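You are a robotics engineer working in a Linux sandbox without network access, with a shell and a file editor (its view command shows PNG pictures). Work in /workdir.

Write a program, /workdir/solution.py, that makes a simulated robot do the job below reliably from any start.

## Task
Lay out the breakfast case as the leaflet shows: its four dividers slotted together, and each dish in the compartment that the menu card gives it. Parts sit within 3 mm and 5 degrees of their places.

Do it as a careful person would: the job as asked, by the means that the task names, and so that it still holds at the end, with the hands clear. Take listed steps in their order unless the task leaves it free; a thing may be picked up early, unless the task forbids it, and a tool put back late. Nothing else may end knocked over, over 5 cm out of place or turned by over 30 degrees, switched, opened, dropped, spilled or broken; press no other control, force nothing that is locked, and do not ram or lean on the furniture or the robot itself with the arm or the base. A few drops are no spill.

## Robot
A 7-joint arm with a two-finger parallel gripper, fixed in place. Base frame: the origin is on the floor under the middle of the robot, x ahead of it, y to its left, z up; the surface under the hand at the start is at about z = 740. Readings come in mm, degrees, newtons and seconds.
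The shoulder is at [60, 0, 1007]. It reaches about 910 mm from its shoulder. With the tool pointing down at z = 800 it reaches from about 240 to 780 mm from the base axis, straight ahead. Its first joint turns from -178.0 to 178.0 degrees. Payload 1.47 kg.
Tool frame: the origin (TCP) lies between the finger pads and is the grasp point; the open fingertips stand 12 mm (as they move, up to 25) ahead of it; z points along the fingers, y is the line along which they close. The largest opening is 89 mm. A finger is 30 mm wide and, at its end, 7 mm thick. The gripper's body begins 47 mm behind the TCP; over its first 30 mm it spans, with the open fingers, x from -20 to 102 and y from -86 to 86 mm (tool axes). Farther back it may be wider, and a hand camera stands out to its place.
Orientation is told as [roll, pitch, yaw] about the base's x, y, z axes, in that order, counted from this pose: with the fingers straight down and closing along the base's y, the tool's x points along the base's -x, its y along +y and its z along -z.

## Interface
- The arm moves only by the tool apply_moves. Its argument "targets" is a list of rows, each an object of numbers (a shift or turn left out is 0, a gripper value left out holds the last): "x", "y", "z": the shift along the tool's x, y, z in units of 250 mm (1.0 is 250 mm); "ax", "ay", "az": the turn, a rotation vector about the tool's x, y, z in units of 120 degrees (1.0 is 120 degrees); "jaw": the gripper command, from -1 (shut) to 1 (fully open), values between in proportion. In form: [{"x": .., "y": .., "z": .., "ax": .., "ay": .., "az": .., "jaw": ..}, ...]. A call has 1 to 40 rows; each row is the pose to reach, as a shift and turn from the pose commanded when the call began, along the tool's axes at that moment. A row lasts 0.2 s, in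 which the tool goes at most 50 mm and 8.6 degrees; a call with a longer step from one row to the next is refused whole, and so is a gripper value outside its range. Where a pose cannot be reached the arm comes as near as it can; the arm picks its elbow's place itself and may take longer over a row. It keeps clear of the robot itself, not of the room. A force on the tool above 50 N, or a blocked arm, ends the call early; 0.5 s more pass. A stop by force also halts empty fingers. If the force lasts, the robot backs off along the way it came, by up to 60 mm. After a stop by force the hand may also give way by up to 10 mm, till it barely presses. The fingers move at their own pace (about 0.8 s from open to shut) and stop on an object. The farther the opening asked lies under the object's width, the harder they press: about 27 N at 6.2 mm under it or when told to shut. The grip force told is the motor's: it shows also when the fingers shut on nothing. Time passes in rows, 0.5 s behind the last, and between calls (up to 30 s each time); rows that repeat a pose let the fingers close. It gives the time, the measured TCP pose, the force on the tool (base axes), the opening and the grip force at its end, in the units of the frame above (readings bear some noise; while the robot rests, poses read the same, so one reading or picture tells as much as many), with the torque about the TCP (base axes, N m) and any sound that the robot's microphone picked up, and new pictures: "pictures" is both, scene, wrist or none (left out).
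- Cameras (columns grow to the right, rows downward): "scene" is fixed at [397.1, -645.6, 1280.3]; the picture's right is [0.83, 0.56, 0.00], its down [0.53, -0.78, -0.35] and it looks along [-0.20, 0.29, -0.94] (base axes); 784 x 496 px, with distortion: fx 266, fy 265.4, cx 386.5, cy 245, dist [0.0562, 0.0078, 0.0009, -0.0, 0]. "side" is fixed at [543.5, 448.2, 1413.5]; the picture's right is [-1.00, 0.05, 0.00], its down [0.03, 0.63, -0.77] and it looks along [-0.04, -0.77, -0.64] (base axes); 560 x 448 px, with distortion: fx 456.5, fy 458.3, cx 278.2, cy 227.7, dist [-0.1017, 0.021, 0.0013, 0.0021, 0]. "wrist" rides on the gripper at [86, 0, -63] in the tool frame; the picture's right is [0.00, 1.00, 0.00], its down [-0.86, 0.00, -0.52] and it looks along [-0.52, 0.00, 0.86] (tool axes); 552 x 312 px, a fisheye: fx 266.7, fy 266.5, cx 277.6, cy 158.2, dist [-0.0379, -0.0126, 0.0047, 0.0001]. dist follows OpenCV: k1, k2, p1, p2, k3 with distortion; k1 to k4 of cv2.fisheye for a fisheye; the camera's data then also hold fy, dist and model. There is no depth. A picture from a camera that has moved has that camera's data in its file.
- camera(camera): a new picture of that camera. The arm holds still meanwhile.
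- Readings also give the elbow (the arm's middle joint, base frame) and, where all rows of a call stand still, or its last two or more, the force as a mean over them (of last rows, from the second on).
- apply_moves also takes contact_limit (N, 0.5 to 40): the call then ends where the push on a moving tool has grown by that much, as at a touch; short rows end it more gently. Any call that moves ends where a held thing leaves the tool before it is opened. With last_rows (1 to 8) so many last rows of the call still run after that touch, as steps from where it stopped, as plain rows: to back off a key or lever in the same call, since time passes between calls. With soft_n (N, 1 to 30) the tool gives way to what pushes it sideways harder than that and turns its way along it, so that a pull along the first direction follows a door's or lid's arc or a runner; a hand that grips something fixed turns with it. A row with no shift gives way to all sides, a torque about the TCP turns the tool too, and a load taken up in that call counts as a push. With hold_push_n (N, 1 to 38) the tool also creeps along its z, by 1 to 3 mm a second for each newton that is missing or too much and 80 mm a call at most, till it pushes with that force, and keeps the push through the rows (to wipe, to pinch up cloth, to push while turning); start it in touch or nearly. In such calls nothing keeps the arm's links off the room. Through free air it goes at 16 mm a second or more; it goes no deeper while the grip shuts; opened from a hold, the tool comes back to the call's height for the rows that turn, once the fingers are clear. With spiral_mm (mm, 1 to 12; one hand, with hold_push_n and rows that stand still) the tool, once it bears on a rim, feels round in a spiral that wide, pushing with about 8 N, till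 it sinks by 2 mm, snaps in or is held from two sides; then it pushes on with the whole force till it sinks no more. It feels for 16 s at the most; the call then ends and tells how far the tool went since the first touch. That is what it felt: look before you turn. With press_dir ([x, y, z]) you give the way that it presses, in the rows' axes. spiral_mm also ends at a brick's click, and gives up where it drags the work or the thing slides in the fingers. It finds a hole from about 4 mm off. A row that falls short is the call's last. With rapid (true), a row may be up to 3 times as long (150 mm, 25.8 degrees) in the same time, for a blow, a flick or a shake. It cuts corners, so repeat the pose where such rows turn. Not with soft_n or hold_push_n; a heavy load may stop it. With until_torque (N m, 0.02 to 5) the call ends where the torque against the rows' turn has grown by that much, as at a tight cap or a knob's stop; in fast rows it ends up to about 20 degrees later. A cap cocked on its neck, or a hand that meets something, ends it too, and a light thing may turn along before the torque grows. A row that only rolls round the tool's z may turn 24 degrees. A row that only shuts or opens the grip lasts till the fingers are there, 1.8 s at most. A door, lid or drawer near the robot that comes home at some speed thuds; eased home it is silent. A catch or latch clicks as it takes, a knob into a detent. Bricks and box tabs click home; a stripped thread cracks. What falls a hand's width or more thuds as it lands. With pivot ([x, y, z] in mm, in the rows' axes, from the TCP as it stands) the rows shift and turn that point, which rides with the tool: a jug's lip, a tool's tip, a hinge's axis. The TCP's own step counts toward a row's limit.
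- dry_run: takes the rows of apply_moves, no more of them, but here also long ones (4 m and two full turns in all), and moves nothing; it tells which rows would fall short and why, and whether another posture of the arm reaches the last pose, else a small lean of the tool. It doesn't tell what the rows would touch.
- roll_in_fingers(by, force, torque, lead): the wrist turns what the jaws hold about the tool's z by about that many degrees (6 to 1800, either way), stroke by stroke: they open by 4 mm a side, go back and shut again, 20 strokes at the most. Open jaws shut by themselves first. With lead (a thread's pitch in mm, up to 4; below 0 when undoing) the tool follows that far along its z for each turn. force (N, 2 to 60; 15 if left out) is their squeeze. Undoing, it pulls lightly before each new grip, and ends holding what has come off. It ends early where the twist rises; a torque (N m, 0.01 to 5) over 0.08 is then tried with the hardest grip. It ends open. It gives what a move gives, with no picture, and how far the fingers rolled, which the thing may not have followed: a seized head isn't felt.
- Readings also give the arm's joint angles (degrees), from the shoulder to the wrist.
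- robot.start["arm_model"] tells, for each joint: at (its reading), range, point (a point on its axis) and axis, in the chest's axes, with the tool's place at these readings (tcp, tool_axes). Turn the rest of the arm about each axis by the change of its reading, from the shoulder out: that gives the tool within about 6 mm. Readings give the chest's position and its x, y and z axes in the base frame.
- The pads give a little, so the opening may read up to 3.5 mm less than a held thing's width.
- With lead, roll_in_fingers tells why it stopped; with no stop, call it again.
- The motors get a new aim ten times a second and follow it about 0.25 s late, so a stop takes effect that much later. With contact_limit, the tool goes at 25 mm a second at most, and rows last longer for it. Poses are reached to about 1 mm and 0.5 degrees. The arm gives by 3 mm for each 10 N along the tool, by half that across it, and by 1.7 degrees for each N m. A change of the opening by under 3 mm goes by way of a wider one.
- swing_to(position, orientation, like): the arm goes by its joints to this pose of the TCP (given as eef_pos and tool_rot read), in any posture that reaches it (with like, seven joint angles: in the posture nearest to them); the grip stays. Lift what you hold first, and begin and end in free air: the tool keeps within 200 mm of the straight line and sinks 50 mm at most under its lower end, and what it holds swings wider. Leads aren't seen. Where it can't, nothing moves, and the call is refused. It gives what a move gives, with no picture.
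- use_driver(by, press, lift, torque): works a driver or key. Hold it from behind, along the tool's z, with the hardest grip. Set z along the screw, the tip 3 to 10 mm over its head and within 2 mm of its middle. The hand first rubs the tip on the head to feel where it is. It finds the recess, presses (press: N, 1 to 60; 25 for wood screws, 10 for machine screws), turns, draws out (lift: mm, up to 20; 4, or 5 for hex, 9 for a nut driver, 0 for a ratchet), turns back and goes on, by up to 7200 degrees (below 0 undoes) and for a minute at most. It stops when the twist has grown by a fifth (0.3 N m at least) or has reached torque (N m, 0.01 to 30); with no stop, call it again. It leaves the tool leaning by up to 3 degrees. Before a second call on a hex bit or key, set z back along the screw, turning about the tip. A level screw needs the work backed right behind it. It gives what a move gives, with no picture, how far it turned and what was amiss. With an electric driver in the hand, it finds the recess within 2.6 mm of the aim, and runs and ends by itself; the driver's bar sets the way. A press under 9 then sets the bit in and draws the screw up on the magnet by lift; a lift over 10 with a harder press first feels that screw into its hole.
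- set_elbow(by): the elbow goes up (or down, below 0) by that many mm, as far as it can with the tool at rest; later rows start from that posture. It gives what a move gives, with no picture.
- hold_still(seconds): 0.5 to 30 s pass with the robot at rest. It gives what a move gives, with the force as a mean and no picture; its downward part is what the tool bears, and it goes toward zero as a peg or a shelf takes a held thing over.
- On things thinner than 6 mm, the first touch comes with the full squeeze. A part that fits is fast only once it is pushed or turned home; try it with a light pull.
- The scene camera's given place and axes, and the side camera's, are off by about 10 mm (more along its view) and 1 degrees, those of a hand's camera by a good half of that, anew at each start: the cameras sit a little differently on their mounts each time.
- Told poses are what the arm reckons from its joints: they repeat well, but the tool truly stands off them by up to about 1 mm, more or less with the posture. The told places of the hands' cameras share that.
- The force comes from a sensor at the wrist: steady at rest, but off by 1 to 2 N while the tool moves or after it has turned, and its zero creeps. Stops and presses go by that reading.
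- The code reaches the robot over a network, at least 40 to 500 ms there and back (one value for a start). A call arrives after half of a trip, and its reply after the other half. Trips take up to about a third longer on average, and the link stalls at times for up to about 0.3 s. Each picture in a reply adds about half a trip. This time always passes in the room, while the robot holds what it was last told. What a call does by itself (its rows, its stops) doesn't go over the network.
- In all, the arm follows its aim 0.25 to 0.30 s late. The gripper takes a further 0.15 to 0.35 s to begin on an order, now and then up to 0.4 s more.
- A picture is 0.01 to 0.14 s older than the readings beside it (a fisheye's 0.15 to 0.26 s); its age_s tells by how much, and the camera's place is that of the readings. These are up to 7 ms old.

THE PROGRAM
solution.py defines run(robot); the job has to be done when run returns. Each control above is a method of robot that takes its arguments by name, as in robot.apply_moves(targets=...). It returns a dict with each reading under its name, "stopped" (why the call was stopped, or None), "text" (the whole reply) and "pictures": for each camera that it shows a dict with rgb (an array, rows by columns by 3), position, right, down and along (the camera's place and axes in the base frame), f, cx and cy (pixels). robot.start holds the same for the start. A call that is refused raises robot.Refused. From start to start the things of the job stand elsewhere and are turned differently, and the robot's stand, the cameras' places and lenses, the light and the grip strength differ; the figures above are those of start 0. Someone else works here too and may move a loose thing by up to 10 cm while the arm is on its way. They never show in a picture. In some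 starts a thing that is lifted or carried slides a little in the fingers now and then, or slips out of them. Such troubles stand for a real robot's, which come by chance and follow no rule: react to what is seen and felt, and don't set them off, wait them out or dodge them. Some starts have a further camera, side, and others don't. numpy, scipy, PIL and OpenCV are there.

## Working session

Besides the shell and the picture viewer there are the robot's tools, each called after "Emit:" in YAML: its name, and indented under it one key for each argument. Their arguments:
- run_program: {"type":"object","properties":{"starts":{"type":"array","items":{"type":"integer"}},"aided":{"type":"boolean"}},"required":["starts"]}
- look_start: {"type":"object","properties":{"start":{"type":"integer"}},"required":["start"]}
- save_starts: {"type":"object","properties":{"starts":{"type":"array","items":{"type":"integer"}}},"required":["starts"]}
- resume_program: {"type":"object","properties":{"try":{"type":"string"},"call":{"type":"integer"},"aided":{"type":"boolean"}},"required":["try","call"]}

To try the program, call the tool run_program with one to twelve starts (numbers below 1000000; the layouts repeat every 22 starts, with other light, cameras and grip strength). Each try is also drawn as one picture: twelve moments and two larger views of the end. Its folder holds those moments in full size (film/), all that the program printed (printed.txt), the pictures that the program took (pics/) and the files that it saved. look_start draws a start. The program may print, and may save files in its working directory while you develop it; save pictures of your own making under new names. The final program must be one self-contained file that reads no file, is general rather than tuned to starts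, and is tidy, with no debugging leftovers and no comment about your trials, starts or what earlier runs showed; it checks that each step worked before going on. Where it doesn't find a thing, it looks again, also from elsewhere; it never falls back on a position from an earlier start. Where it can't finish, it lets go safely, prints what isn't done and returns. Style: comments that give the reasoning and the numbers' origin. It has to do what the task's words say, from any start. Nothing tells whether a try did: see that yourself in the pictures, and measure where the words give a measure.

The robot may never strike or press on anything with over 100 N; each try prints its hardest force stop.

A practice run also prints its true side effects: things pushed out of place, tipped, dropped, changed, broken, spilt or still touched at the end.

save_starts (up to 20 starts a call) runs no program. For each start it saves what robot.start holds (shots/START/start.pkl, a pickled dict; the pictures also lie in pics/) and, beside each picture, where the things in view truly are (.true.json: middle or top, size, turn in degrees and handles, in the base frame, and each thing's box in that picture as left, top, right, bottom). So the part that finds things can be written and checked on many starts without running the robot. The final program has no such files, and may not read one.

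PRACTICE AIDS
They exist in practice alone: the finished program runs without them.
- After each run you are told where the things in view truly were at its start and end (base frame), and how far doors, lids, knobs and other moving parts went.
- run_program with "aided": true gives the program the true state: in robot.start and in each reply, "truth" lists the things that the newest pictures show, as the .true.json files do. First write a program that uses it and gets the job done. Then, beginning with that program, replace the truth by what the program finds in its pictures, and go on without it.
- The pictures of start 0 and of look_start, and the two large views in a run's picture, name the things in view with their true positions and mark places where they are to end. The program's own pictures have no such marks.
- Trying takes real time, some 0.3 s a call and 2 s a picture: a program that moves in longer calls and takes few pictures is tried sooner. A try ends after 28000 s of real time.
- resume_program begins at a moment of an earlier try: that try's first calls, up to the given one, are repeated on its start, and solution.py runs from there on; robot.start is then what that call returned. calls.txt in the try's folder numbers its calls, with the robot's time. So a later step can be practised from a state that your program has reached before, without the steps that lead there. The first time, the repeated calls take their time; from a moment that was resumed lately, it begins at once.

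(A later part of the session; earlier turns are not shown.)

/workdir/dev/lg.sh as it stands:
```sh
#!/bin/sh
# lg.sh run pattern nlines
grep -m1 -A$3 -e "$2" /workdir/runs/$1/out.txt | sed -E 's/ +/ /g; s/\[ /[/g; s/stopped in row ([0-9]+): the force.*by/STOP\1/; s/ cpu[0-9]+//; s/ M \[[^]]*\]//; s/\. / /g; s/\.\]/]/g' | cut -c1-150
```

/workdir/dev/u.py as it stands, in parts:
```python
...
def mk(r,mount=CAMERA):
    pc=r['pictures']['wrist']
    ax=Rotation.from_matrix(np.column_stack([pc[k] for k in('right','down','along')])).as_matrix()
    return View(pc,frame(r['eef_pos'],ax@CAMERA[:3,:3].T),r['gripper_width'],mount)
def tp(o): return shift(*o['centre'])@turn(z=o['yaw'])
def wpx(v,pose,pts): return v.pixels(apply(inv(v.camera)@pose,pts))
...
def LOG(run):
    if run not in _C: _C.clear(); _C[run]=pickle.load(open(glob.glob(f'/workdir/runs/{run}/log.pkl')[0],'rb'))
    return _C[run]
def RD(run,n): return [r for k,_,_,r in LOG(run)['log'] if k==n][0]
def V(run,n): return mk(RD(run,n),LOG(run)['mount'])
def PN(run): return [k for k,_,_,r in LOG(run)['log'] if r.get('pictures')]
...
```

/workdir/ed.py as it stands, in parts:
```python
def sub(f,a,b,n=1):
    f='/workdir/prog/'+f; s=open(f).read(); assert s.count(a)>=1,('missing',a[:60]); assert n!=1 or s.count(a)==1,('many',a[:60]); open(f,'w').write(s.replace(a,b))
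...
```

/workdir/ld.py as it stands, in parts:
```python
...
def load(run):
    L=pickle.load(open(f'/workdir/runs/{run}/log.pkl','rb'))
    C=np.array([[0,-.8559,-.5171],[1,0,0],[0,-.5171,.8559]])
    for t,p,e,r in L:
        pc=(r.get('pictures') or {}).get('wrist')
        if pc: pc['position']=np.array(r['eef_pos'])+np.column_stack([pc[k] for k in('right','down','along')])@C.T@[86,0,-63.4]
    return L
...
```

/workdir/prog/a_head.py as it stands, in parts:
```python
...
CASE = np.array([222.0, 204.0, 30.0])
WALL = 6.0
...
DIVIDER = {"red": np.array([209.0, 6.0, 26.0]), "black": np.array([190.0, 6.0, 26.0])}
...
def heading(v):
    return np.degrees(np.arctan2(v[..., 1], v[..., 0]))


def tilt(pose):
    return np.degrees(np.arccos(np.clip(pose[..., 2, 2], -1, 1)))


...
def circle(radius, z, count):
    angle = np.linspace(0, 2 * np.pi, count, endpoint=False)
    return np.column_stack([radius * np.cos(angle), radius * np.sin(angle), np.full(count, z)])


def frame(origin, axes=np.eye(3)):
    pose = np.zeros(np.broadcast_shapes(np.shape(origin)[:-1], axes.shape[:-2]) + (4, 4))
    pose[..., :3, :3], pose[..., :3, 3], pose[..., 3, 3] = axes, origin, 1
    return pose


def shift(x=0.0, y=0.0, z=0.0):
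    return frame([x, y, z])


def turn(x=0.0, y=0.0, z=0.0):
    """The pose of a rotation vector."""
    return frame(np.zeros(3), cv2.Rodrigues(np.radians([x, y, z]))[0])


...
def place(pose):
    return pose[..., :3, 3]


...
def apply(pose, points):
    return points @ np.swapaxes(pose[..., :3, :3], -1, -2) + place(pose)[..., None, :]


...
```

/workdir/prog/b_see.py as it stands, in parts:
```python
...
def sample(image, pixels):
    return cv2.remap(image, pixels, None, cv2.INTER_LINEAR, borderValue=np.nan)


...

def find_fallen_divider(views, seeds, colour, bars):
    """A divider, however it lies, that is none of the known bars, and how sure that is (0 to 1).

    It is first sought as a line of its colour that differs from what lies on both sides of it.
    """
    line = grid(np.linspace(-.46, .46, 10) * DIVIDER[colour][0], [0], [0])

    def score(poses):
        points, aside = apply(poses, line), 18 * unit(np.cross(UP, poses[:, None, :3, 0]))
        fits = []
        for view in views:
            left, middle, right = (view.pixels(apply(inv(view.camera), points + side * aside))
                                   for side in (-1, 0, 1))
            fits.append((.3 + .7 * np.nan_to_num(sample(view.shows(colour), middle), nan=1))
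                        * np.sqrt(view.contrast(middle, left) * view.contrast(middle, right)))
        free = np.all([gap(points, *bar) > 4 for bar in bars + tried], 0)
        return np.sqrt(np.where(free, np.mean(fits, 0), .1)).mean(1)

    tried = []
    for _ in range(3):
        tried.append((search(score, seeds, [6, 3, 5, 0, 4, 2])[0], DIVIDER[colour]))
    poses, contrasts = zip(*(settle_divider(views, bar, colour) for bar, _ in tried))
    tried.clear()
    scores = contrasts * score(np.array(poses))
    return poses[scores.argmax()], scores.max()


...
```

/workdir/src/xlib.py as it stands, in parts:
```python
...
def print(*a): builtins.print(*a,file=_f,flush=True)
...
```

View /workdir/v/a.png

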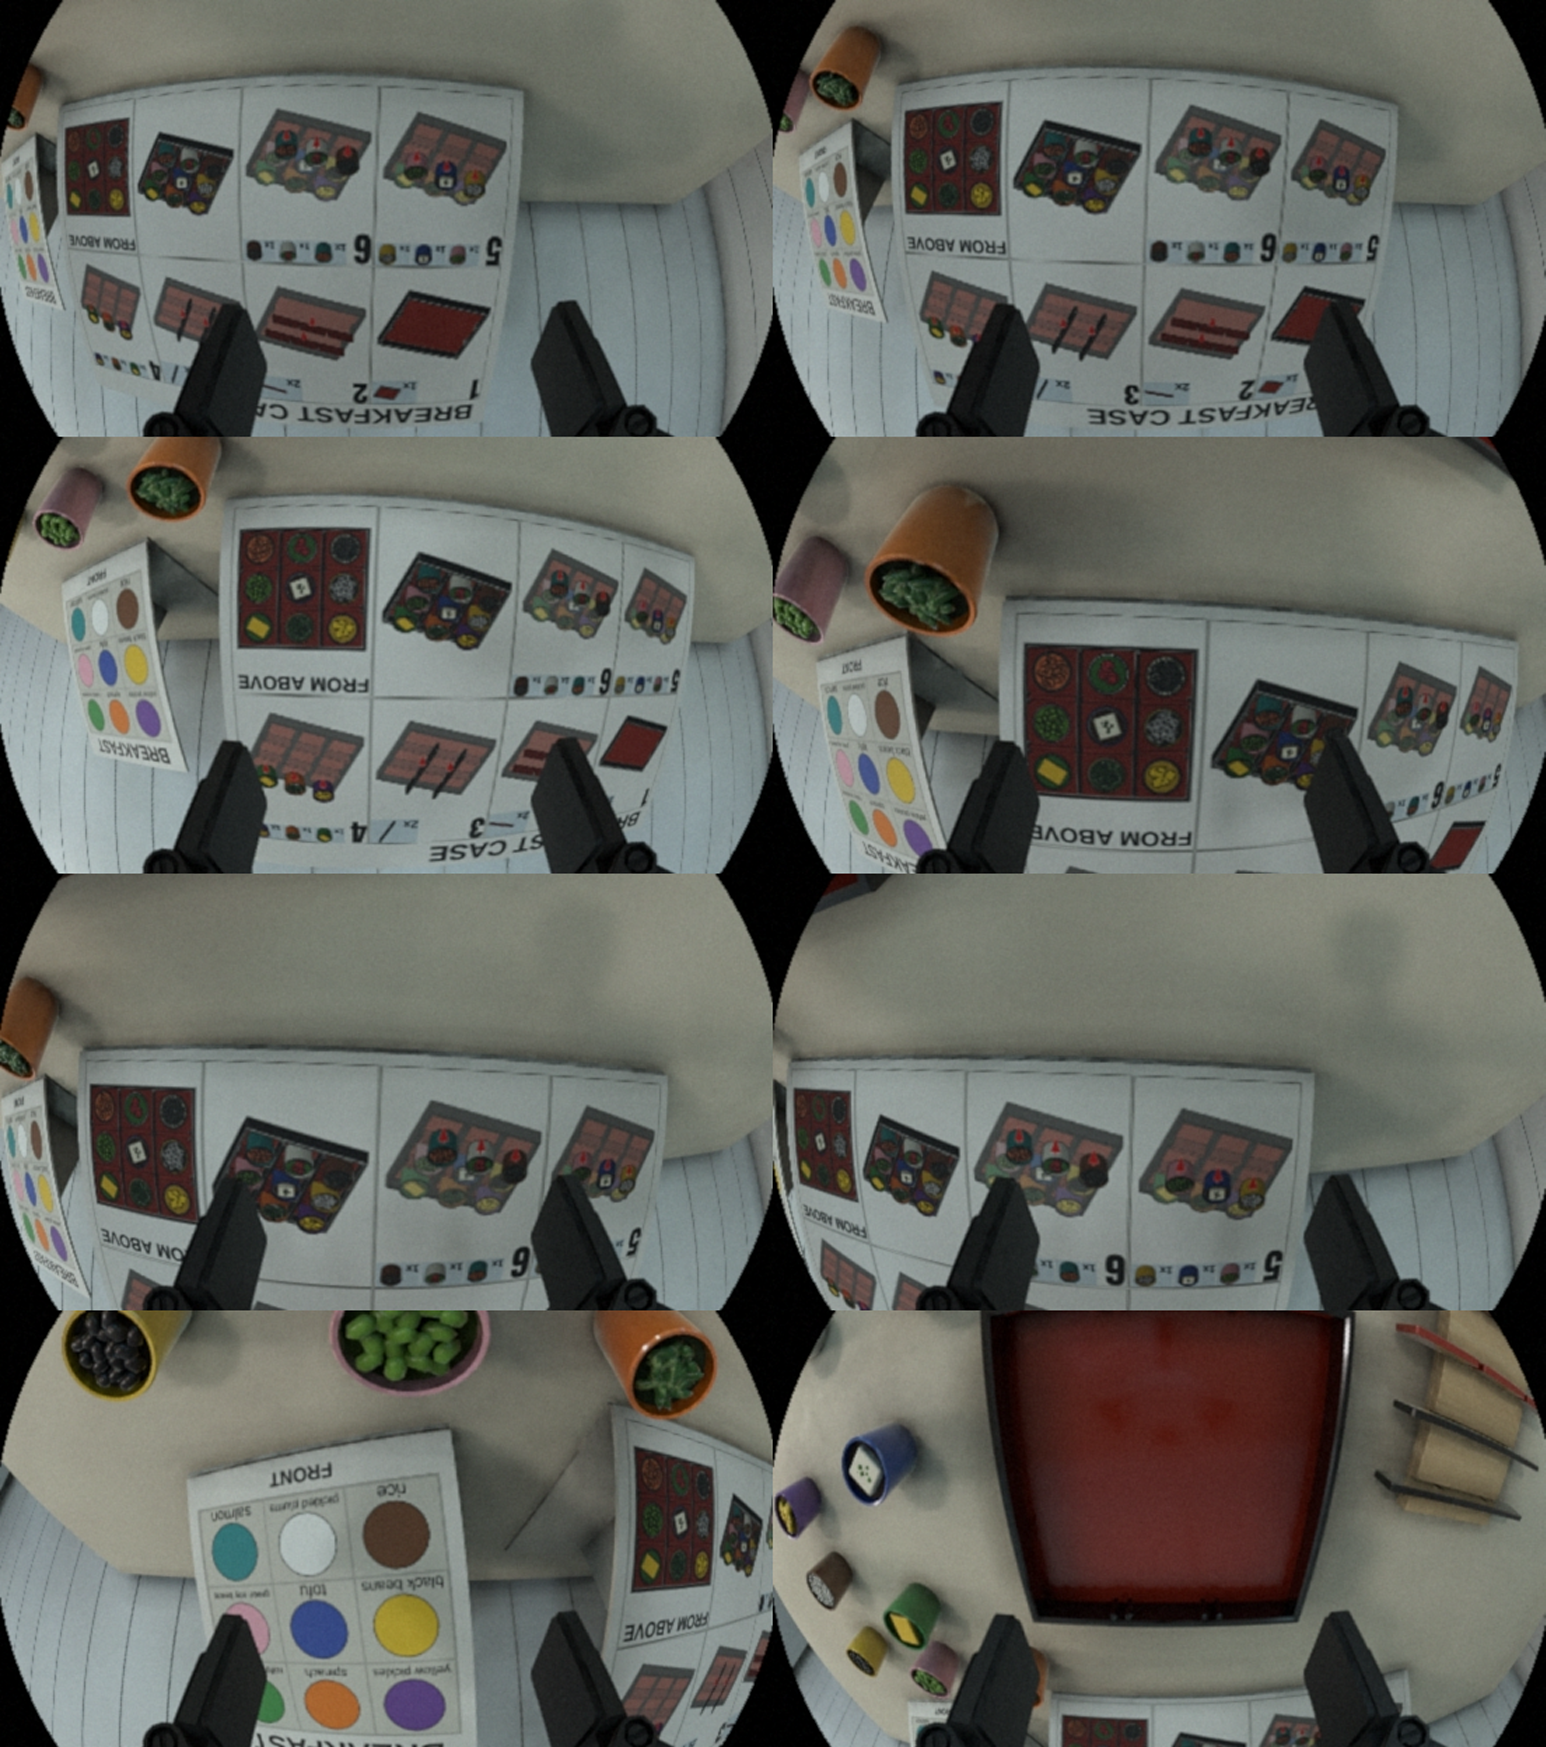

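```bash
cd /workdir && cat > dev/w1.py <<'E'
from u import *
# unwrap the four outer walls and inner walls of the case from the best views
out=[]
for R in ('019_start209','019_start203','019_start206','019_start201'):
    L=LOG(R); case=L['case']; views=[V(R,n) for n in PN(R)]
    rows=[]
    for yaw,ln,half in ((0,222,102),(90,204,111),(180,222,102),(270,204,111)):
        xs=np.arange(-115,115,.5); zs=np.arange(22,-22,-.5)
        P=np.array([[[x,-half,z] for x in xs] for z in zs]); pose=case@turn(z=yaw)
        best=None
        for v in views:
            c=apply(inv(pose),place(v.camera)[None])[0]-[0,-half,0]
            if c[1]>=0: continue
            px=wpx(v,pose,P); ok=np.isfinite(sample(v.veil,px)).mean()
            q=-c[1]/norm(c)**3*ok**3
            if best is None or q>best[0]: best=q,v,px
        rows.append(cv2.remap(best[1].picture['rgb'],best[2],None,cv2.INTER_CUBIC) if best else np.zeros((len(zs),len(xs),3),np.uint8))
    out.append(np.vstack(rows))
M=np.vstack([np.hstack(out[:2]),np.hstack(out[2:])])
M=(255*(M/255.)**.6).astype(np.uint8)
cv2.imwrite('/workdir/v/a.png',M[...,::-1])
E
cd dev && python3 w1.py
```

```text
(no output)
```

View /workdir/v/a.png

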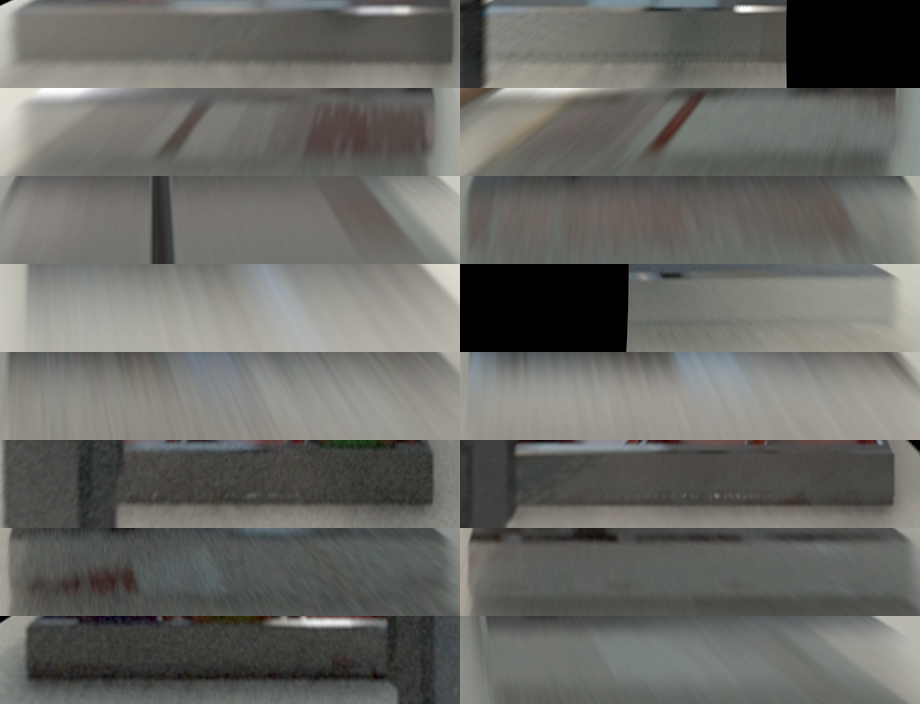

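```bash
cd /workdir && cat dev/drop2.py; dev/lg.sh 019_start200 "left the tool\|TROUBLE" 70 | grep -v "^ find \|^ trace\|^ fit" | head -60; echo ....; dev/lg.sh 019_start200 "lay teal" 60 | grep -v "^ find \|^ trace\|^ fit" | head -40
```

```text
# practice: drop some things on the way
_rng = np.random.default_rng()
_follow = Arm.follow; _D = {'k': 0, 'when': None}
_PLAN = {'div': (int(_rng.integers(2)), 2 + int(_rng.integers(2))), 'dish': set(4 + _rng.choice(9, 4, replace=False))}
def _arm(cls):
    lay = cls.lay
    def g(self, again, *a):
        if not again:
            _D['when'] = int(_rng.choice([0, 1, 1])) if _D['k'] in _PLAN['dish'] else int(_rng.choice([1, 2, 2, 2])) if _D['k'] in _PLAN['div'] else None
            _D['k'] += 1
        return lay(self, again, *a)
    cls.lay = g
_arm(Dividers); _arm(Dishes)
def _follow2(self, poses, **o):
    if len(self.load) and _D['when'] is not None:
        _D['when'] -= 1
        if _D['when'] < 0:
            _D['when'] = None
            n = len(poses); j = int(_rng.integers(max(1, min(2, n - 1)), n + 1)); poses = np.array(poses)[:j + 3]
            kick = _rng.choice([-1, 1]) * _rng.uniform(10, 30) * (self.opening > 30)
            poses = np.array([*poses, *[poses[-1]] * (j + 3 - len(poses))])
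            if n < 6: poses = np.array([p @ shift(y=kick * max(0, i - j + 1)) for i, p in enumerate(poses)])
            rows = [dict(zip(("x", "y", "z", "ax", "ay", "az"), row), jaw=2 * (self.opening + 9 * (i >= j)) / WIDEST - 1) for i, row in enumerate((step_between(self.pose, poses) / np.repeat([250, 120], 3)).tolist())]
            self.reading = self.robot.apply_moves(targets=rows[:40]); self.pose = poses[:40][-1]; self.opening += 9
            self.load = np.zeros((0, 3))
            raise Trouble("DROP")
    return _follow(self, poses, **o)
Arm.follow = _follow2
 TROUBLE in slot_in it slipped out of the fingers
let_go #95 [31, 722, 865, -71, 0, 10]
lay black #95 [31, 722, 865, -71, 0, 10]
recover black #95 [31, 722, 865, -71, 0, 10]
count #95 [31, 722, 865, -71, 0, 10]
look_round #95 [31, 722, 865, -71, 0, 10]
 filled {}
look_round #106 [28, 598, 930, 130, 0, 0]
 find_fallen_divider #116 [727 383 756] t98 q0.68 
slide_free black #116 [35, 674, 930, -131, 0, 0]
 cost 55
 #120 t263 [731.6, 386.0, 786.2] F [0.2, 0.1, 0.6] w 0.0 stopped in row 14: the force on the tool changed b 
look_round #121 [30, 743, 788, -4, 0, 20]
 find_fallen_divider #133 [709 378 758] t103 q0.67 
slide_free black #133 [26, 690, 930, 131, 0, 0]
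 cost 43
 #137 t312 [714.3, 381.5, 788.8] F [0.0, 0.1, 0.5] w 0.0 stopped in row 14: the force on the tool changed b 
look_round #138 [29, 739, 788, -5, 0, 20]
 find_fallen_divider #150 [707 368 759] t102 q0.66 
slide_free black #150 [25, 691, 930, 131, 0, 0]
 cost 43
 #154 t360 [711.9, 371.0, 789.3] F [-0.3, 0.1, 0.6] w 0.0 stopped in row 14: the force on the tool changed b 
look_round #155 [29, 731, 788, -4, 0, 20]
 find_fallen_divider #167 [700 356 760] t93 q0.66 
prop_up black #167 [25, 684, 930, 131, 0, 0]
 cost 68
 #170 t404 [651.1, 380.8, 780.2] F [-1.0, 0.2, 2.6] w 39.9 
put #171 [33, 703, 778, 59, 0, 0]
 #174 t416 [373.7, 103.2, 794.9] F [-1.1, -0.3, 1.5] w 26.1 stopped in row 13: the force on the tool changed b 
look_round #175 [18, 331, 795, -26, 0, 0]
 find_fallen_divider #185 [414 142 776] t96 q0.65 
 cost 92
put_away black #185 [8, 286, 930, 125, 0, 0]
 #189 t461 [435.2, 220.8, 810.3] F [-0.5, -0.1, 0.0] w 45.5 
 #190 t463 [457.0, 199.3, 793.9] F [-0.1, 0.3, 0.3] w 45.5 
 #195 t474 [497.9, 409.9, 791.5] F [0.2, 0.1, 0.5] w 5.9 STOP8 
lower #195 [43, 600, 792, -59, 0, 0]
 #197 t478 [509.8, 412.4, 783.7] F [0.4, 0.1, 0.4] w 5.9 STOP9 
count #198 [43, 610, 784, -60, 0, 0]
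look_round #198 [43, 610, 784, -60, 0, 0]
 settle_divider #209 [525 340 763] [0.8 -0.2 2.4 -1.3 -0.7 -0.4] q0.71 
 filled {-78: 'black'}
take black #209 [28, 598, 930, 130, 0, 0]
 cost 573
 #216 t518 [523.7, 347.5, 784.2] F [-0.3, 0.0, 0.0] w 19.5 
slot_in black #218 [37, 579, 808, -65, 0, 10]
....
lay teal #335 [19, 455, 847, 43, 0, 0]
take teal #335 [19, 455, 847, 43, 0, 0]
 #342 t714 [722.7, 68.4, 792.9] F [-0.5, 0.1, 0.0] w 70.3 
set_down teal #344 [6, 666, 793, 0, 0, 0]
 #345 t720 [722.6, 68.2, 864.9] F [-0.1, 0.0, -0.2] w 44.9 stopped in row 4: the held thing left the tool; th 
 TROUBLE in set_down it slipped out of the fingers
let_go #346 [6, 666, 865, 0, 0, 0]
lay teal #346 [6, 666, 865, 0, 0, 0]
recover teal #346 [6, 666, 865, 0, 0, 0]
look_round #346 [6, 666, 865, 0, 0, 0]
 find_fallen_dish #357 [722 42 761] t1 q0.63 
take teal #357 [1, 619, 930, 130, 0, 0]
 #363 t761 [720.1, 42.2, 793.8] F [0.2, 0.2, -0.1] w 70.0 
set_down teal #365 [4, 661, 793, -2, 0, 0]
 #371 t775 [463.4, -8.9, 802.2] F [-0.5, -0.1, 0.6] w 51.5 stopped in row 14: the force on the tool changed b 
lay white #374 [-1, 403, 847, -1, 0, 0]
take white #374 [-1, 403, 847, -1, 0, 0]
 #381 t789 [632.9, -416.4, 793.6] F [0.1, 0.1, -0.2] w 70.3 
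set_down white #383 [-36, 708, 793, 0, 0, 10]
 #389 t806 [442.6, 61.5, 800.5] F [-0.7, 0.1, 1.5] w 51.2 stopped in row 14: the force on the tool changed b 
lay brown #392 [9, 388, 846, 33, 0, 10]
take brown #392 [9, 388, 846, 33, 0, 10]
 #398 t817 [321.7, -15.9, 793.2] F [0.3, 0.0, -0.2] w 70.0 
set_down brown #400 [-4, 263, 793, 2, 0, 0]
 #406 t830 [427.2, 130.3, 801.7] F [-0.5, -0.3, 0.6] w 51.2 stopped in row 14: the force on the tool changed b 
```

```bash
cd /workdir && for s in 114 117; do echo == $s; sed -E 's/ +/ /g; s/\[ /[/g; s/stopped in row ([0-9]+): the force.*/STOP\1/; s/ cpu[0-9]+//; s/ M \[[^]]*\]//; s/\. / /g; s/\.\]/]/g' runs/018_start$s/out.txt | grep -v "^ find \|^ trace\|^ fit\|look_round\|let_go" | awk '/DROP/{n=NR} {a[NR]=$0} END{for(i=n;i<n+42&&i<=NR;i++)print a[i]}' | cut -c1-120; done
```

```text
== 114
 TROUBLE in slot_in DROP
lay red #40 [20, 633, 865, -75, 0, 10]
recover red #40 [20, 633, 865, -75, 0, 10]
count #40 [20, 633, 865, -75, 0, 10]
 settle_divider #50 [629 413 762] [-0.4 -0.3 1.3 -0.2 0.1 0 ] q0.69 long red err [-1.3 0.2 1.3] -0.2 tilt 0
 settle_divider #50 [681 427 760] [1.6 0.9 -0.6 -171.9 -0.8 0.5] q0.65 short bla err [1.1 -1.7 0.9] 0.3 tilt 0
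 settle_divider #50 [729 443 763] [-0.6 0 1.5 3 -0.2 -0 ] q0.71 short bla err [-2.2 1.2 1.5] -0.2 tilt 0
 filled {-26: 'red', 26: 'black', 78: 'black'}
 find_fallen_divider #60 [650 227 781] t13 q0.48 long red err [1.3 0.6 -1.2] -1.2 tilt 17
 find_fallen_divider #71 [536 105 750] t1 q0.22 
 find_fallen_divider #82 [648 268 777] t6 q0.43 
 TROUBLE in recover it could not be brought back into the holder
lay red #82 [39, 680, 930, -131, 0, 0]
recover red #82 [39, 680, 930, -131, 0, 0]
count #82 [39, 680, 930, -131, 0, 0]
 settle_divider #92 [629 413 762] [0.1 -0.5 1.4 -0.3 -0.1 0.3] q0.69 long red err [-1 0.1 1.4] -0.2 tilt 0
 settle_divider #92 [681 427 761] [1.7 0.5 -0.5 -172.5 -0.6 0.7] q0.66 short bla err [0.8 -1.5 0.7] 0.2 tilt 0
 settle_divider #92 [729 443 763] [0.1 -0.2 1.7 3 -0 -0 ] q0.71 short bla err [-1.6 0.9 1.6] -0.0 tilt 0
 filled {-26: 'red', 26: 'black', 78: 'black'}
 find_fallen_divider #103 [644 298 772] t173 q0.38 
 find_fallen_divider #114 [542 107 759] t33 q0.44 
 find_fallen_divider #125 [647 272 769] t15 q0.45 
 TROUBLE in recover it could not be brought back into the holder
lay red #125 [39, 680, 930, -131, 0, 0]
recover red #125 [39, 680, 930, -131, 0, 0]
count #125 [39, 680, 930, -131, 0, 0]
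 settle_divider #135 [629 413 762] [-0.2 -0.5 1.4 -0.4 -0 0.1] q0.68 long red err [-1.1 0.1 1.4] -0.2 tilt 0
 settle_divider #135 [682 426 760] [3.1 1 -0.6 -171.6 -1 0.8] q0.65 short bla err [2.1 -1.9 0.9] 0.4 tilt 0
 settle_divider #135 [729 443 763] [-0.1 -0.1 2.3 2.9 -0.2 0.1] q0.70 short bla err [-1.5 1 2.3] -0.0 tilt 0
 filled {-26: 'red', 26: 'black', 78: 'black'}
 find_fallen_divider #146 [622 408 783] t141 q0.37 long red err [-2 8.1 -21.4] -0.4 tilt 0
 find_fallen_divider #157 [535 111 750] t2 q0.22 
 find_fallen_divider #168 [645 296 773] t176 q0.37 
 TROUBLE in recover it could not be brought back into the holder
lay red #168 [39, 680, 930, -131, 0, 0]
recover red #168 [39, 680, 930, -131, 0, 0]
count #168 [39, 680, 930, -131, 0, 0]
 settle_divider #178 [629 413 762] [-0.3 -0.4 1.2 -0.2 -0.2 0.4] q0.69 long red err [-1.2 0.1 1.2] -0.2 tilt 0
 settle_divider #178 [680 428 761] [0.1 0.2 0.1 6.2 0.8 0.3] q0.66 short bla err [-0.8 1.3 -0 ] -0.0 tilt 0
 settle_divider #178 [730 442 763] [1.4 0 1.8 5.5 0.1 0 ] q0.70 short bla err [-0.4 0.9 1.7] -0.2 tilt 0
 filled {-26: 'red', 26: 'black', 78: 'black'}
 find_fallen_divider #189 [646 288 775] t14 q0.39 
== 117
 TROUBLE in slot_in DROP
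lay black #111 [26, 646, 865, 22, 0, 20]
recover black #111 [26, 646, 865, 22, 0, 20]
count #111 [26, 646, 865, 22, 0, 20]
 filled {}
 find_fallen_divider #133 [719 257 754] t151 q0.55 
prop_up black #133 [21, 599, 930, 130, 0, 0]
 cost 56
 #136 t317 [718.8, 256.6, 772.3] F [0.2, -0.1, 0.2] w 40.0 
 TROUBLE in prop_up the fingers did not shut on it
lay black #139 [21, 707, 865, 106, 0, -1]
recover black #139 [21, 707, 865, 106, 0, -1]
count #139 [21, 707, 865, 106, 0, -1]
 filled {}
 find_fallen_divider #161 [631 278 779] t176 q0.51 short bla err [-1.6 -0.5 -1.2] 0.6 tilt 4
 find_fallen_divider #171 [631 279 785] t18 q0.51 short bla err [-1.6 -1.1 7.6] 0.1 tilt 4
 find_fallen_divider #181 [604 368 788] t52 q0.29 
 TROUBLE in recover it could not be brought back into the holder
lay black #181 [41, 683, 930, 131, 0, 0]
recover black #181 [41, 683, 930, 131, 0, 0]
count #181 [41, 683, 930, 131, 0, 0]
 filled {}
 find_fallen_divider #202 [597 359 770] t78 q0.38 
 find_fallen_divider #212 [610 353 755] t170 q0.21 
 find_fallen_divider #222 [640 474 764] t39 q0.26 
 TROUBLE in recover it could not be brought back into the holder
lay black #222 [41, 684, 930, 131, 0, 0]
recover black #222 [41, 684, 930, 131, 0, 0]
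count #222 [41, 684, 930, 131, 0, 0]
 filled {}
 find_fallen_divider #243 [598 351 783] t15 q0.36 
 find_fallen_divider #253 [516 234 757] t170 q0.22 
 find_fallen_divider #263 [611 364 785] t52 q0.34 
 TROUBLE in recover it could not be brought back into the holder
lay black #263 [41, 683, 930, 131, 0, 0]
recover black #263 [41, 683, 930, 131, 0, 0]
count #263 [41, 683, 930, 131, 0, 0]
 filled {}
 find_fallen_divider #284 [599 350 782] t12 q0.36 
 find_fallen_divider #294 [517 229 753] t170 q0.21 
 find_fallen_divider #304 [614 364 784] t53 q0.36 
 TROUBLE in recover it could not be brought back into the holder
```

```bash
cd /workdir/dev && cat last.py f7.py f11.py mkd.py dr.py
```

```text
from u import *
# last.py run:n:x,y,z ...
ims=[];lab=[]
for a in sys.argv[1:]:
    R,n,p=a.split(':'); p=list(map(float,p.split(',')))
    for k in [k for k in PN(R) if k<=int(n)][-4:]:
        v=V(R,k); c=wpx(v,shift(*p),MIDDLE)[0]; ims.append(cv2.resize(cv2.getRectSubPix(canvas(v,1),(300,260),tuple(map(float,c))),None,fx=1.25,fy=1.25)); lab.append(f'{R} {k}')
show(ims,4,1,lab)
from u import *
import u
R='014_start88'; ns=[k for k in PN(R) if k<=78][-4:]; vs=[V(R,n) for n in ns]; case=LOG(R)['case']
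T={tuple(x['centre']):x for n in ns for x in RD(R,n)['truth'] if x['name'].endswith('divider')}; print([(x['centre'],x['tilt'],x['yaw']) for x in T.values()])
ims=[]
for v in vs:
    c=wpx(v,shift(620,-230,780),np.zeros((1,3)))[0]; ims.append(cv2.resize(cv2.getRectSubPix(canvas(v,1),(300,280),tuple(map(float,c))),None,fx=1.25,fy=1.25))
show(ims,4,1)
_s=search; got=[]
def search(*a):
    r=_s(*a); got.append(r); return r
u.search=search
bars=[(case @ shift(*side * (CASE - WALL) / 2), np.where(side, WALL, CASE)) for side in circle(1, 0, 4).round()]+[(tp(x),DIVIDER[x['name'].split()[1]]) for x in T.values() if x['tilt']==0]
p,q=find_fallen_divider(vs,seeds_around(RD(R,57)['eef_pos'],130,9,[746,760,774],range(0,180,5)),'red',bars)
print(place(p),tilt(p),q)
for g in got[:16]: print(place(g[0]).round(),tilt(g[0]).round(),g[0][2,0].round(2),round(g[1],2))
from u import *
from multiprocessing import Pool
C=pickle.load(open('dishcases.pkl','rb'))
def f(i):
    d=C[i]; p,q=find_fallen_dish([mk(r,d['mount']) for r in d['rs']],frame(d['spots'].astype(float)),d['cur'])
    return i,d['cur'],d['o']['tilt'],round(float(q),2),round(norm(place(p)-d['o']['centre'])),round(tilt(p)-d['o']['tilt'])
with Pool(2) as P: R=P.map(f,list(map(int,sys.argv[1:])) or range(len(C)),1)
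print(len(R),[r for r in R if r[3]<.52 or r[4]>4 or abs(r[5])>9 or 10<r[2]<70])
from u import *
C=[]
for d in pickle.load(open('drops012.pkl','rb')):
    if d['cur'] not in FOOD or not d['o']: continue
    vs=[mk(r,d['mount']) for r in d['rs']]
    spots=np.concatenate([seeds_around(d['at'],250,10,z) for z in(763,773,795)])
    sight=[place(spots)+s*(place(v.camera)-place(spots)) for v in vs for s in np.linspace(0,.9,10)]; hid=np.min([gap(np.array(sight),*d['things'][n]) for n in('leaflet','menu card')],0).reshape(len(vs),10,-1).min(1)<15; spots=spots[hid.sum(0)<2]
    for x in d['rs'][-1]['truth']+d['rs'][1]['truth']:
        if x['name'].endswith('dish') and not x['name'].startswith(d['cur']): spots=spots[norm(place(spots)-x['centre'],axis=1)>40]
    C.append(dict(rs=d['rs'],mount=d['mount'],spots=place(spots).astype(np.float32),cur=d['cur'],o=d['o'],id=(d['run'],d['ns'][-1]),case=d['case']))
for d in sorted(glob.glob('/workdir/runs/0*')):
    R=d.split('/')[-1]
    if R<'014' or not os.path.exists(d+'/log.pkl'): continue
    seen=[]
    for c in LOG(R).get('calls',[]):
        if c[0]!='find_fallen_dish' or c[2]>4: continue
        rs=[RD(R,n) for n in [k for k in PN(R) if k<=c[1]][-c[2]:]]
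        os_=[o for r in rs for o in r.get('truth',[]) if o['name']==c[4]+' dish']
        if len(os_)<2 or norm(np.subtract(os_[0]['centre'],os_[-1]['centre']))>2 or seen.count(os_[0]['centre'])>1: continue
        seen.append(os_[0]['centre'])
        C.append(dict(rs=rs,mount=LOG(R)['mount'],spots=place(c[3]),cur=c[4],o=os_[0],id=(R,c[1]),case=LOG(R)['case']))
pickle.dump(C,open('dishcases.pkl','wb')); print(len(C))
import cv2,numpy as np
def canvas(view,k=2,gain=1.3):
    return cv2.resize(np.clip(view.picture['rgb']*gain,0,255).astype(np.uint8),None,fx=k,fy=k,interpolation=cv2.INTER_CUBIC)
def dots(im,px,col=(0,255,0),k=2,r=1):
    for p in np.reshape(px,(-1,2)):
        if np.abs(p).max()<3000: cv2.circle(im,tuple(np.round(((p+.5)*k-.5)*16).astype(int)),int(r*16),col,-1,cv2.LINE_AA,4)
    return im
import sys; sys.path[:0]=['/workdir','/workdir/dev']
from ld import *
import glob,os,time
RUNS=sorted(os.path.basename(d) for d in glob.glob('/workdir/runs/009*'))
MOUNTS=pickle.load(open('/workdir/dev/mounts.pkl','rb'))
np.set_printoptions(suppress=True,linewidth=200)
def lines(im,view,pts,col=(0,255,0),k=2):
    pts=np.array(pts,float); q=np.concatenate([np.linspace(a,b,12) for a,b in zip(pts[:-1],pts[1:])])
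    cv2.polylines(im,[np.round(((view.pixels(q)+.5)*k-.5)*16).astype(np.int32)],False,col,1,cv2.LINE_AA,4)
def boxlines(im,view,pose,size,col=(0,255,0),k=2):
    h=np.array(size)/2; f=lambda p:np.array(p)*h@pose[:3,:3].T+pose[:3,3]
    for z in(-1,1): lines(im,view,f([(-1,-1,z),(1,-1,z),(1,1,z),(-1,1,z),(-1,-1,z)]),col,k)
    for x in(-1,1):
        for y in(-1,1): lines(im,view,f([(x,y,-1),(x,y,1)]),col,k)
```

```bash
cd /workdir/dev && cat > mkv.py <<'E'
from u import *
C=[]
for d in sorted(glob.glob('/workdir/runs/0*')):
    R=d.split('/')[-1]
    if R<'014' or not os.path.exists(d+'/log.pkl'): continue
    if 'find_fallen_divider' not in open(d+'/out.txt').read(): continue
    seen=[]
    for c in LOG(R).get('calls',[]):
        if c[0]!='find_fallen_divider': continue
        rs=[RD(R,n) for n in [k for k in PN(R) if k<=c[1]][-c[2]:]]
        if 'truth' not in rs[0]: continue
        bars=c[5]
        near=[RD(R,n) for n in PN(R) if c[1]-25<=n<=c[1]]
        os_=[o for r in rs for o in r['truth'] if o['name'].endswith(c[4]+' divider') and min(norm(place(b[0])-o['centre']) for b in bars)>12]
        o=os_[-1] if os_ else None
        mid=place(c[3]).mean(0)
        key=(tuple(o['centre']) if o else None,tuple((mid/30).round()))
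        if key in seen: continue
        seen.append(key)
        C.append(dict(rs=rs,mount=LOG(R)['mount'],mid=mid,cur=c[4],bars=bars,o=o,id=(R,c[1]),case=LOG(R)['case'],holder=LOG(R)['things']['holder'][0]))
        print(len(C)-1,R[:3],R[9:],c[1],c[4],o and (np.int32(o['centre']).tolist(),o['tilt'],round(norm(mid[:2]-o['centre'][:2]))))
pickle.dump(C,open('divcases.pkl','wb'))
E
python3 mkv.py; cat f5.py | head -30; python3 last.py 018_start114:60:651,226,782 018_start117:133:715,260,756 018_start117:161:633,278,778
```

```text
0 015 87 79 red ([469, 66, 773], 7, 24)
1 015 87 153 black ([556, 312, 743], 90, 51)
2 015 87 172 black ([532, 30, 773], 90, 55)
3 015 89 100 red ([550, 243, 743], 90, 9)
4 015 89 148 red ([550, 243, 743], 90, 55)
5 017 112 78 red ([564, 213, 772], 82, 19)
6 017 112 98 red ([456, -23, 773], 90, 1)
7 017 112 173 black ([620, 130, 768], 96, 55)
8 017 112 191 black ([455, -22, 773], 90, 1)
9 017 113 80 red ([594, 121, 773], 7, 23)
10 017 113 90 red ([594, 121, 773], 7, 43)
11 017 113 166 black ([611, 307, 759], 90, 80)
12 017 113 185 black ([550, 178, 773], 90, 79)
13 017 114 77 red ([632, 272, 778], 5, 39)
14 017 114 145 black ([685, 425, 759], 90, 14)
15 017 114 166 black ([685, 425, 759], 90, 86)
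16 017 114 187 black ([685, 425, 759], 90, 157)
17 017 114 198 black ([685, 425, 759], 90, 319)
18 017 114 226 black ([685, 425, 759], 90, 301)
19 017 114 292 black ([685, 425, 759], 90, 330)
20 017 115 82 red ([648, 182, 764], 90, 29)
21 017 115 104 red ([648, 182, 764], 90, 45)
22 017 115 125 red ([648, 182, 764], 90, 113)
23 017 115 146 red ([648, 182, 764], 90, 182)
24 017 115 157 red ([648, 182, 764], 90, 61)
25 017 115 177 red ([648, 182, 764], 90, 123)
26 017 115 197 red ([648, 182, 764], 90, 189)
27 017 116 59 red ([516, 316, 768], 90, 20)
28 017 116 78 red ([528, 54, 773], 90, 1)
29 017 116 169 black ([581, 216, 762], 95, 33)
30 017 116 188 black ([530, 54, 773], 90, 1)
31 017 117 62 red ([643, 271, 773], 7, 23)
32 017 117 92 red ([643, 271, 773], 7, 7)
33 017 117 182 red ([644, 272, 774], 7, 7)
34 017 117 212 red ([645, 272, 774], 7, 8)
35 018 114 60 red ([651, 226, 782], 17, 13)
36 018 114 71 red ([651, 226, 782], 17, 118)
37 018 114 82 red ([651, 226, 782], 17, 194)
38 018 114 103 red ([651, 226, 782], 17, 217)
39 018 115 81 red ([653, 221, 774], 7, 26)
40 018 115 175 black ([577, 266, 777], 90, 8)
41 018 115 194 black ([538, 314, 773], 90, 1)
42 018 117 133 black ([632, 278, 778], 4, 11)
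43 018 117 161 black ([633, 278, 778], 4, 89)
44 018 117 171 black ([633, 278, 778], 4, 43)
45 018 117 181 black ([633, 278, 778], 4, 243)
46 018 117 202 black ([633, 278, 778], 4, 175)
47 018 123 82 red ([587, 159, 774], 7, 20)
48 018 123 158 black ([666, 107, 777], 90, 10)
49 018 123 177 black ([552, 41, 773], 90, 1)
50 018 123 196 black ([540, 210, 775], 92, 1)
51 018 123 215 black ([538, 209, 774], 92, 2)
52 018 127 60 red ([604, 330, 776], 9, 21)
53 018 127 70 red ([604, 330, 776], 9, 62)
54 018 127 158 black ([547, 547, 759], 90, 16)
55 018 127 179 black ([666, 355, 773], 90, 80)
56 018 127 199 black ([512, 356, 774], 91, 3)
57 018 128 59 red ([647, -364, 775], 8, 11)
58 018 128 147 black ([732, -197, 761], 19, 276)
59 018 128 157 black ([732, -197, 761], 19, 233)
60 018 128 167 black ([732, -197, 761], 19, 80)
61 018 128 193 black ([732, -197, 761], 19, 25)
62 018 128 219 black ([737, -173, 759], 90, 0)
63 018 128 237 black ([727, -152, 759], 90, 21)
64 018 128 258 black ([601, -271, 781], 101, 1)
65 018 128 279 black ([601, -273, 781], 89, 1)
from u import *
from multiprocessing import Pool
D=sum((pickle.load(open(f,'rb')) for f in sorted(glob.glob('drops0*.pkl'))),[])
_s=search; got=[]
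def search(*a):
    r=_s(*a); got.append(r); return r
import u; u.search=search
def f(i):
    d=D[i];o=d['o']; got.clear()
    vs=[mk(r,d['mount']) for r in d['rs']]; case=d['case']
    seeds=np.concatenate([seeds_around(d['at'] if norm(d['at'][:2]-o['centre'][:2])<100 else o['centre'],120,9,z,range(0,180,5)) for z in(746,760,774)])
    bars=[(case@turn(z=y)@shift(CASE[y//90%2]/2-3),np.array([6,CASE[1-y//90%2],30])) for y in range(0,360,90)]
    T={tuple(x['centre']):x for r in d['rs'] for x in r['truth'] if x['name'].endswith('divider') and norm(np.array(x['centre'])-o['centre'])>3}
    bars+=[(tp(x),DIVIDER[x['name'].split()[1]]) for x in T.values()]
    t=time.time(); p,q=find_fallen_divider(vs,seeds,d['cur'],bars); t=time.time()-t
    s='%d %s t%d: bar q%.2f d%.0f | q%.2f d%s dt%.0f dy%.0f %.0fs '%(i,d['cur'],o['tilt'],got[0][1],norm(place(got[0][0])-o['centre']),q,(p[:3,:3].T@(place(p)-o['centre'])).round(),tilt(p)-o['tilt'],(heading(p[:3,0])-o['yaw']+90)%180-90,t)+str([round(float(g[1]),2) for g in got[2::2]])
    v=vs[0]; im=canvas(v,1); dots(im,v.outline(inv(v.camera)@p,divider_edges(d['cur']))[1],k=1); c=wpx(v,shift(*o['centre']),np.zeros((1,3)))[0]
    return s,cv2.getRectSubPix(im,(300,260),tuple(map(float,c)))
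I=list(map(int,sys.argv[1:])) or [i for i,d in enumerate(D) if d['cur'] in DIVIDER and d['o']]
with Pool(2) as P: R=P.map(f,I)
print('\n'.join(r[0] for r in R)); show([r[1] for r in R],6,1,list(map(str,I)))
```

View /workdir/v/a.png

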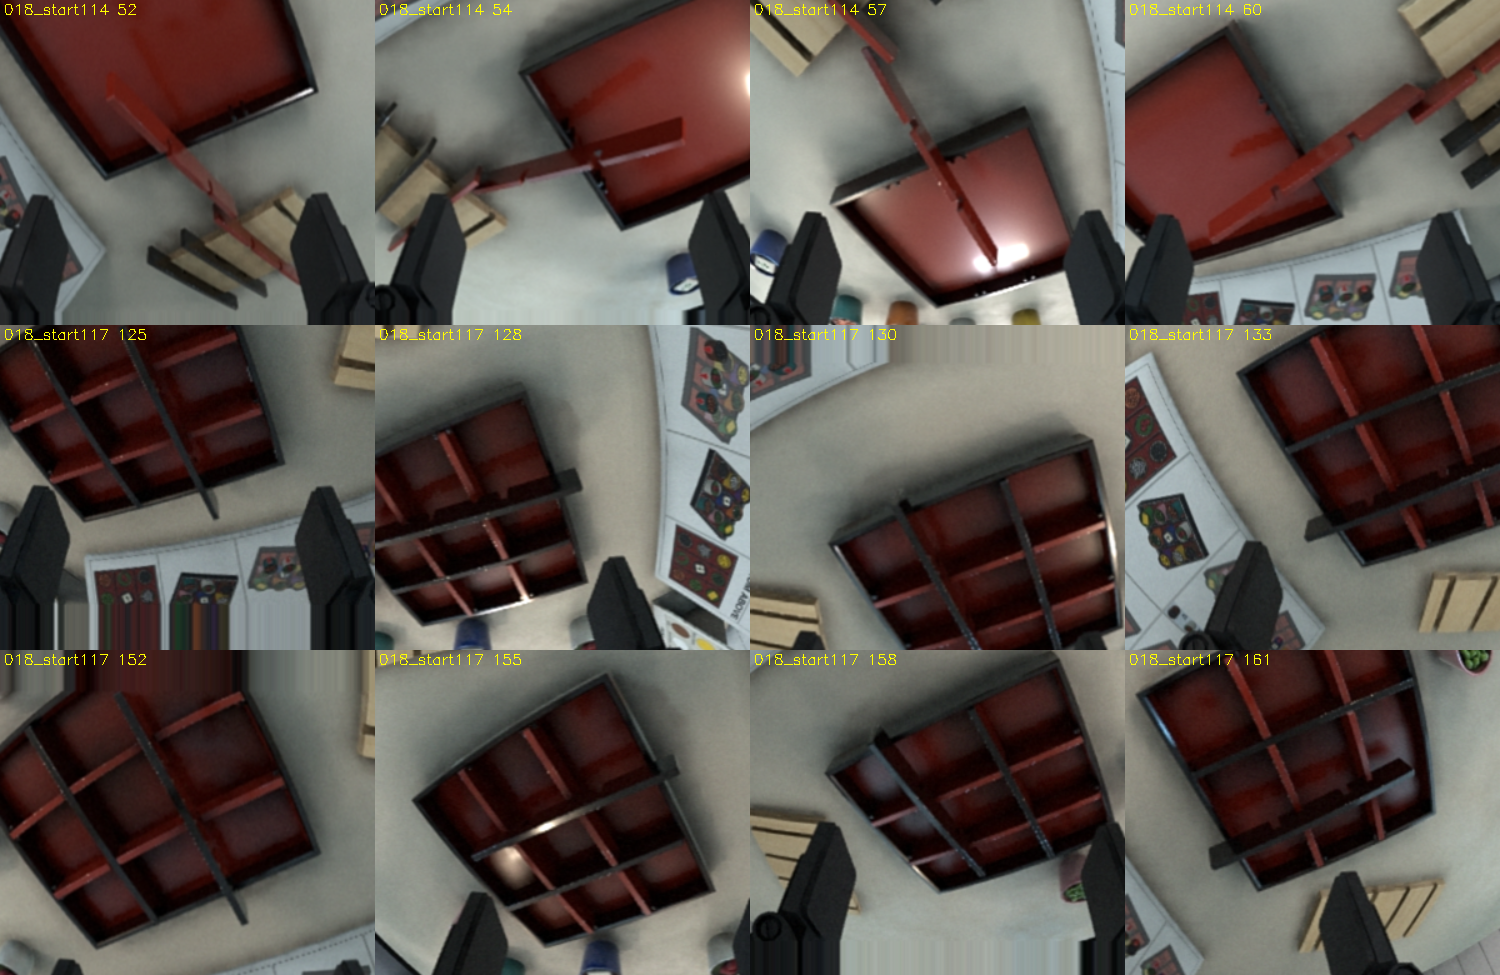

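```bash
cd /workdir/dev && cat > g1.py <<'E'
from u import *
from multiprocessing import Pool
C=pickle.load(open('divcases.pkl','rb'))
for d in sum((pickle.load(open(f,'rb')) for f in sorted(glob.glob('drops0*.pkl'))),[]):
    if d['cur'] in DIVIDER and d['o']:
        o=d['o']; case=d['case']
        bars=[(case @ shift(*side * (CASE - WALL) / 2), np.where(side, WALL, CASE)) for side in circle(1, 0, 4).round()]
        T={tuple(x['centre']):x for r in d['rs'] for x in r['truth'] if x['name'].endswith('divider') and norm(np.array(x['centre'])-o['centre'])>3}
        bars+=[(tp(x),DIVIDER[x['name'].split()[1]]) for x in T.values()]
        C.append(dict(rs=d['rs'],mount=d['mount'],mid=np.array(d['at']),cur=d['cur'],bars=bars,o=o,id=(d['run'],d['ns'][-1]),case=case))
def f(i):
    d=C[i];o=d['o']; vs=[mk(r,d['mount']) for r in d['rs']]
    t=time.time(); p,q=find_fallen_divider(vs,frame(d['mid']),d['cur'],d['bars']); t=time.time()-t
    e=p[:3,:3].T@(place(p)-o['centre']); dt=tilt(p)-o['tilt']; dy=(heading(p[:3,0])-o['yaw']+90)%180-90
    return dict(i=i,c=d['cur'][0],t=o['tilt'],far=round(norm(d['mid'][:2]-o['centre'][:2])),q=round(float(q),2),e=e.round().astype(int).tolist(),dt=round(dt),dy=round(dy),s=t,p=p)
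if __name__=='__main__':
    with Pool(2) as P: R=P.map(f,list(map(int,sys.argv[1:])) or range(len(C)),1)
    ok=lambda r:abs(r['e'][0])<7 and norm(r['e'][1:])<5 and abs(r['dt'])<20 and abs(r['dy'])<3
    print('good',sum(map(ok,R)),'of',len(R),'time %.0f'%np.mean([r['s'] for r in R]),sorted(r['q'] for r in R if ok(r)))
    for r in R:
        if not ok(r): print(*[v for k,v in r.items() if k not in 'sp'])
    pickle.dump(R,open('g1.pkl','wb'))
E
cd /workdir && cp -r prog prog_bak2 && python3 - <<'E'
from ed import *
sub('b_see','def find_fallen_divider(views, seeds, colour, bars):','def find_fallen_divider(views, near, colour, bars):') if False else None
print(open('ed.py').read())
E
```

```text
def sub(f,a,b,n=1):
    f='/workdir/prog/'+f; s=open(f).read(); assert s.count(a)>=1,('missing',a[:60]); assert n!=1 or s.count(a)==1,('many',a[:60]); open(f,'w').write(s.replace(a,b))
def span(f,a,b,new):
    """replace from the start of a up to (not including) b"""
    f='/workdir/prog/'+f; s=open(f).read(); i=s.index(a); j=s.index(b,i+len(a)) if b else len(s); open(f,'w').write(s[:i]+new+s[j:])
```

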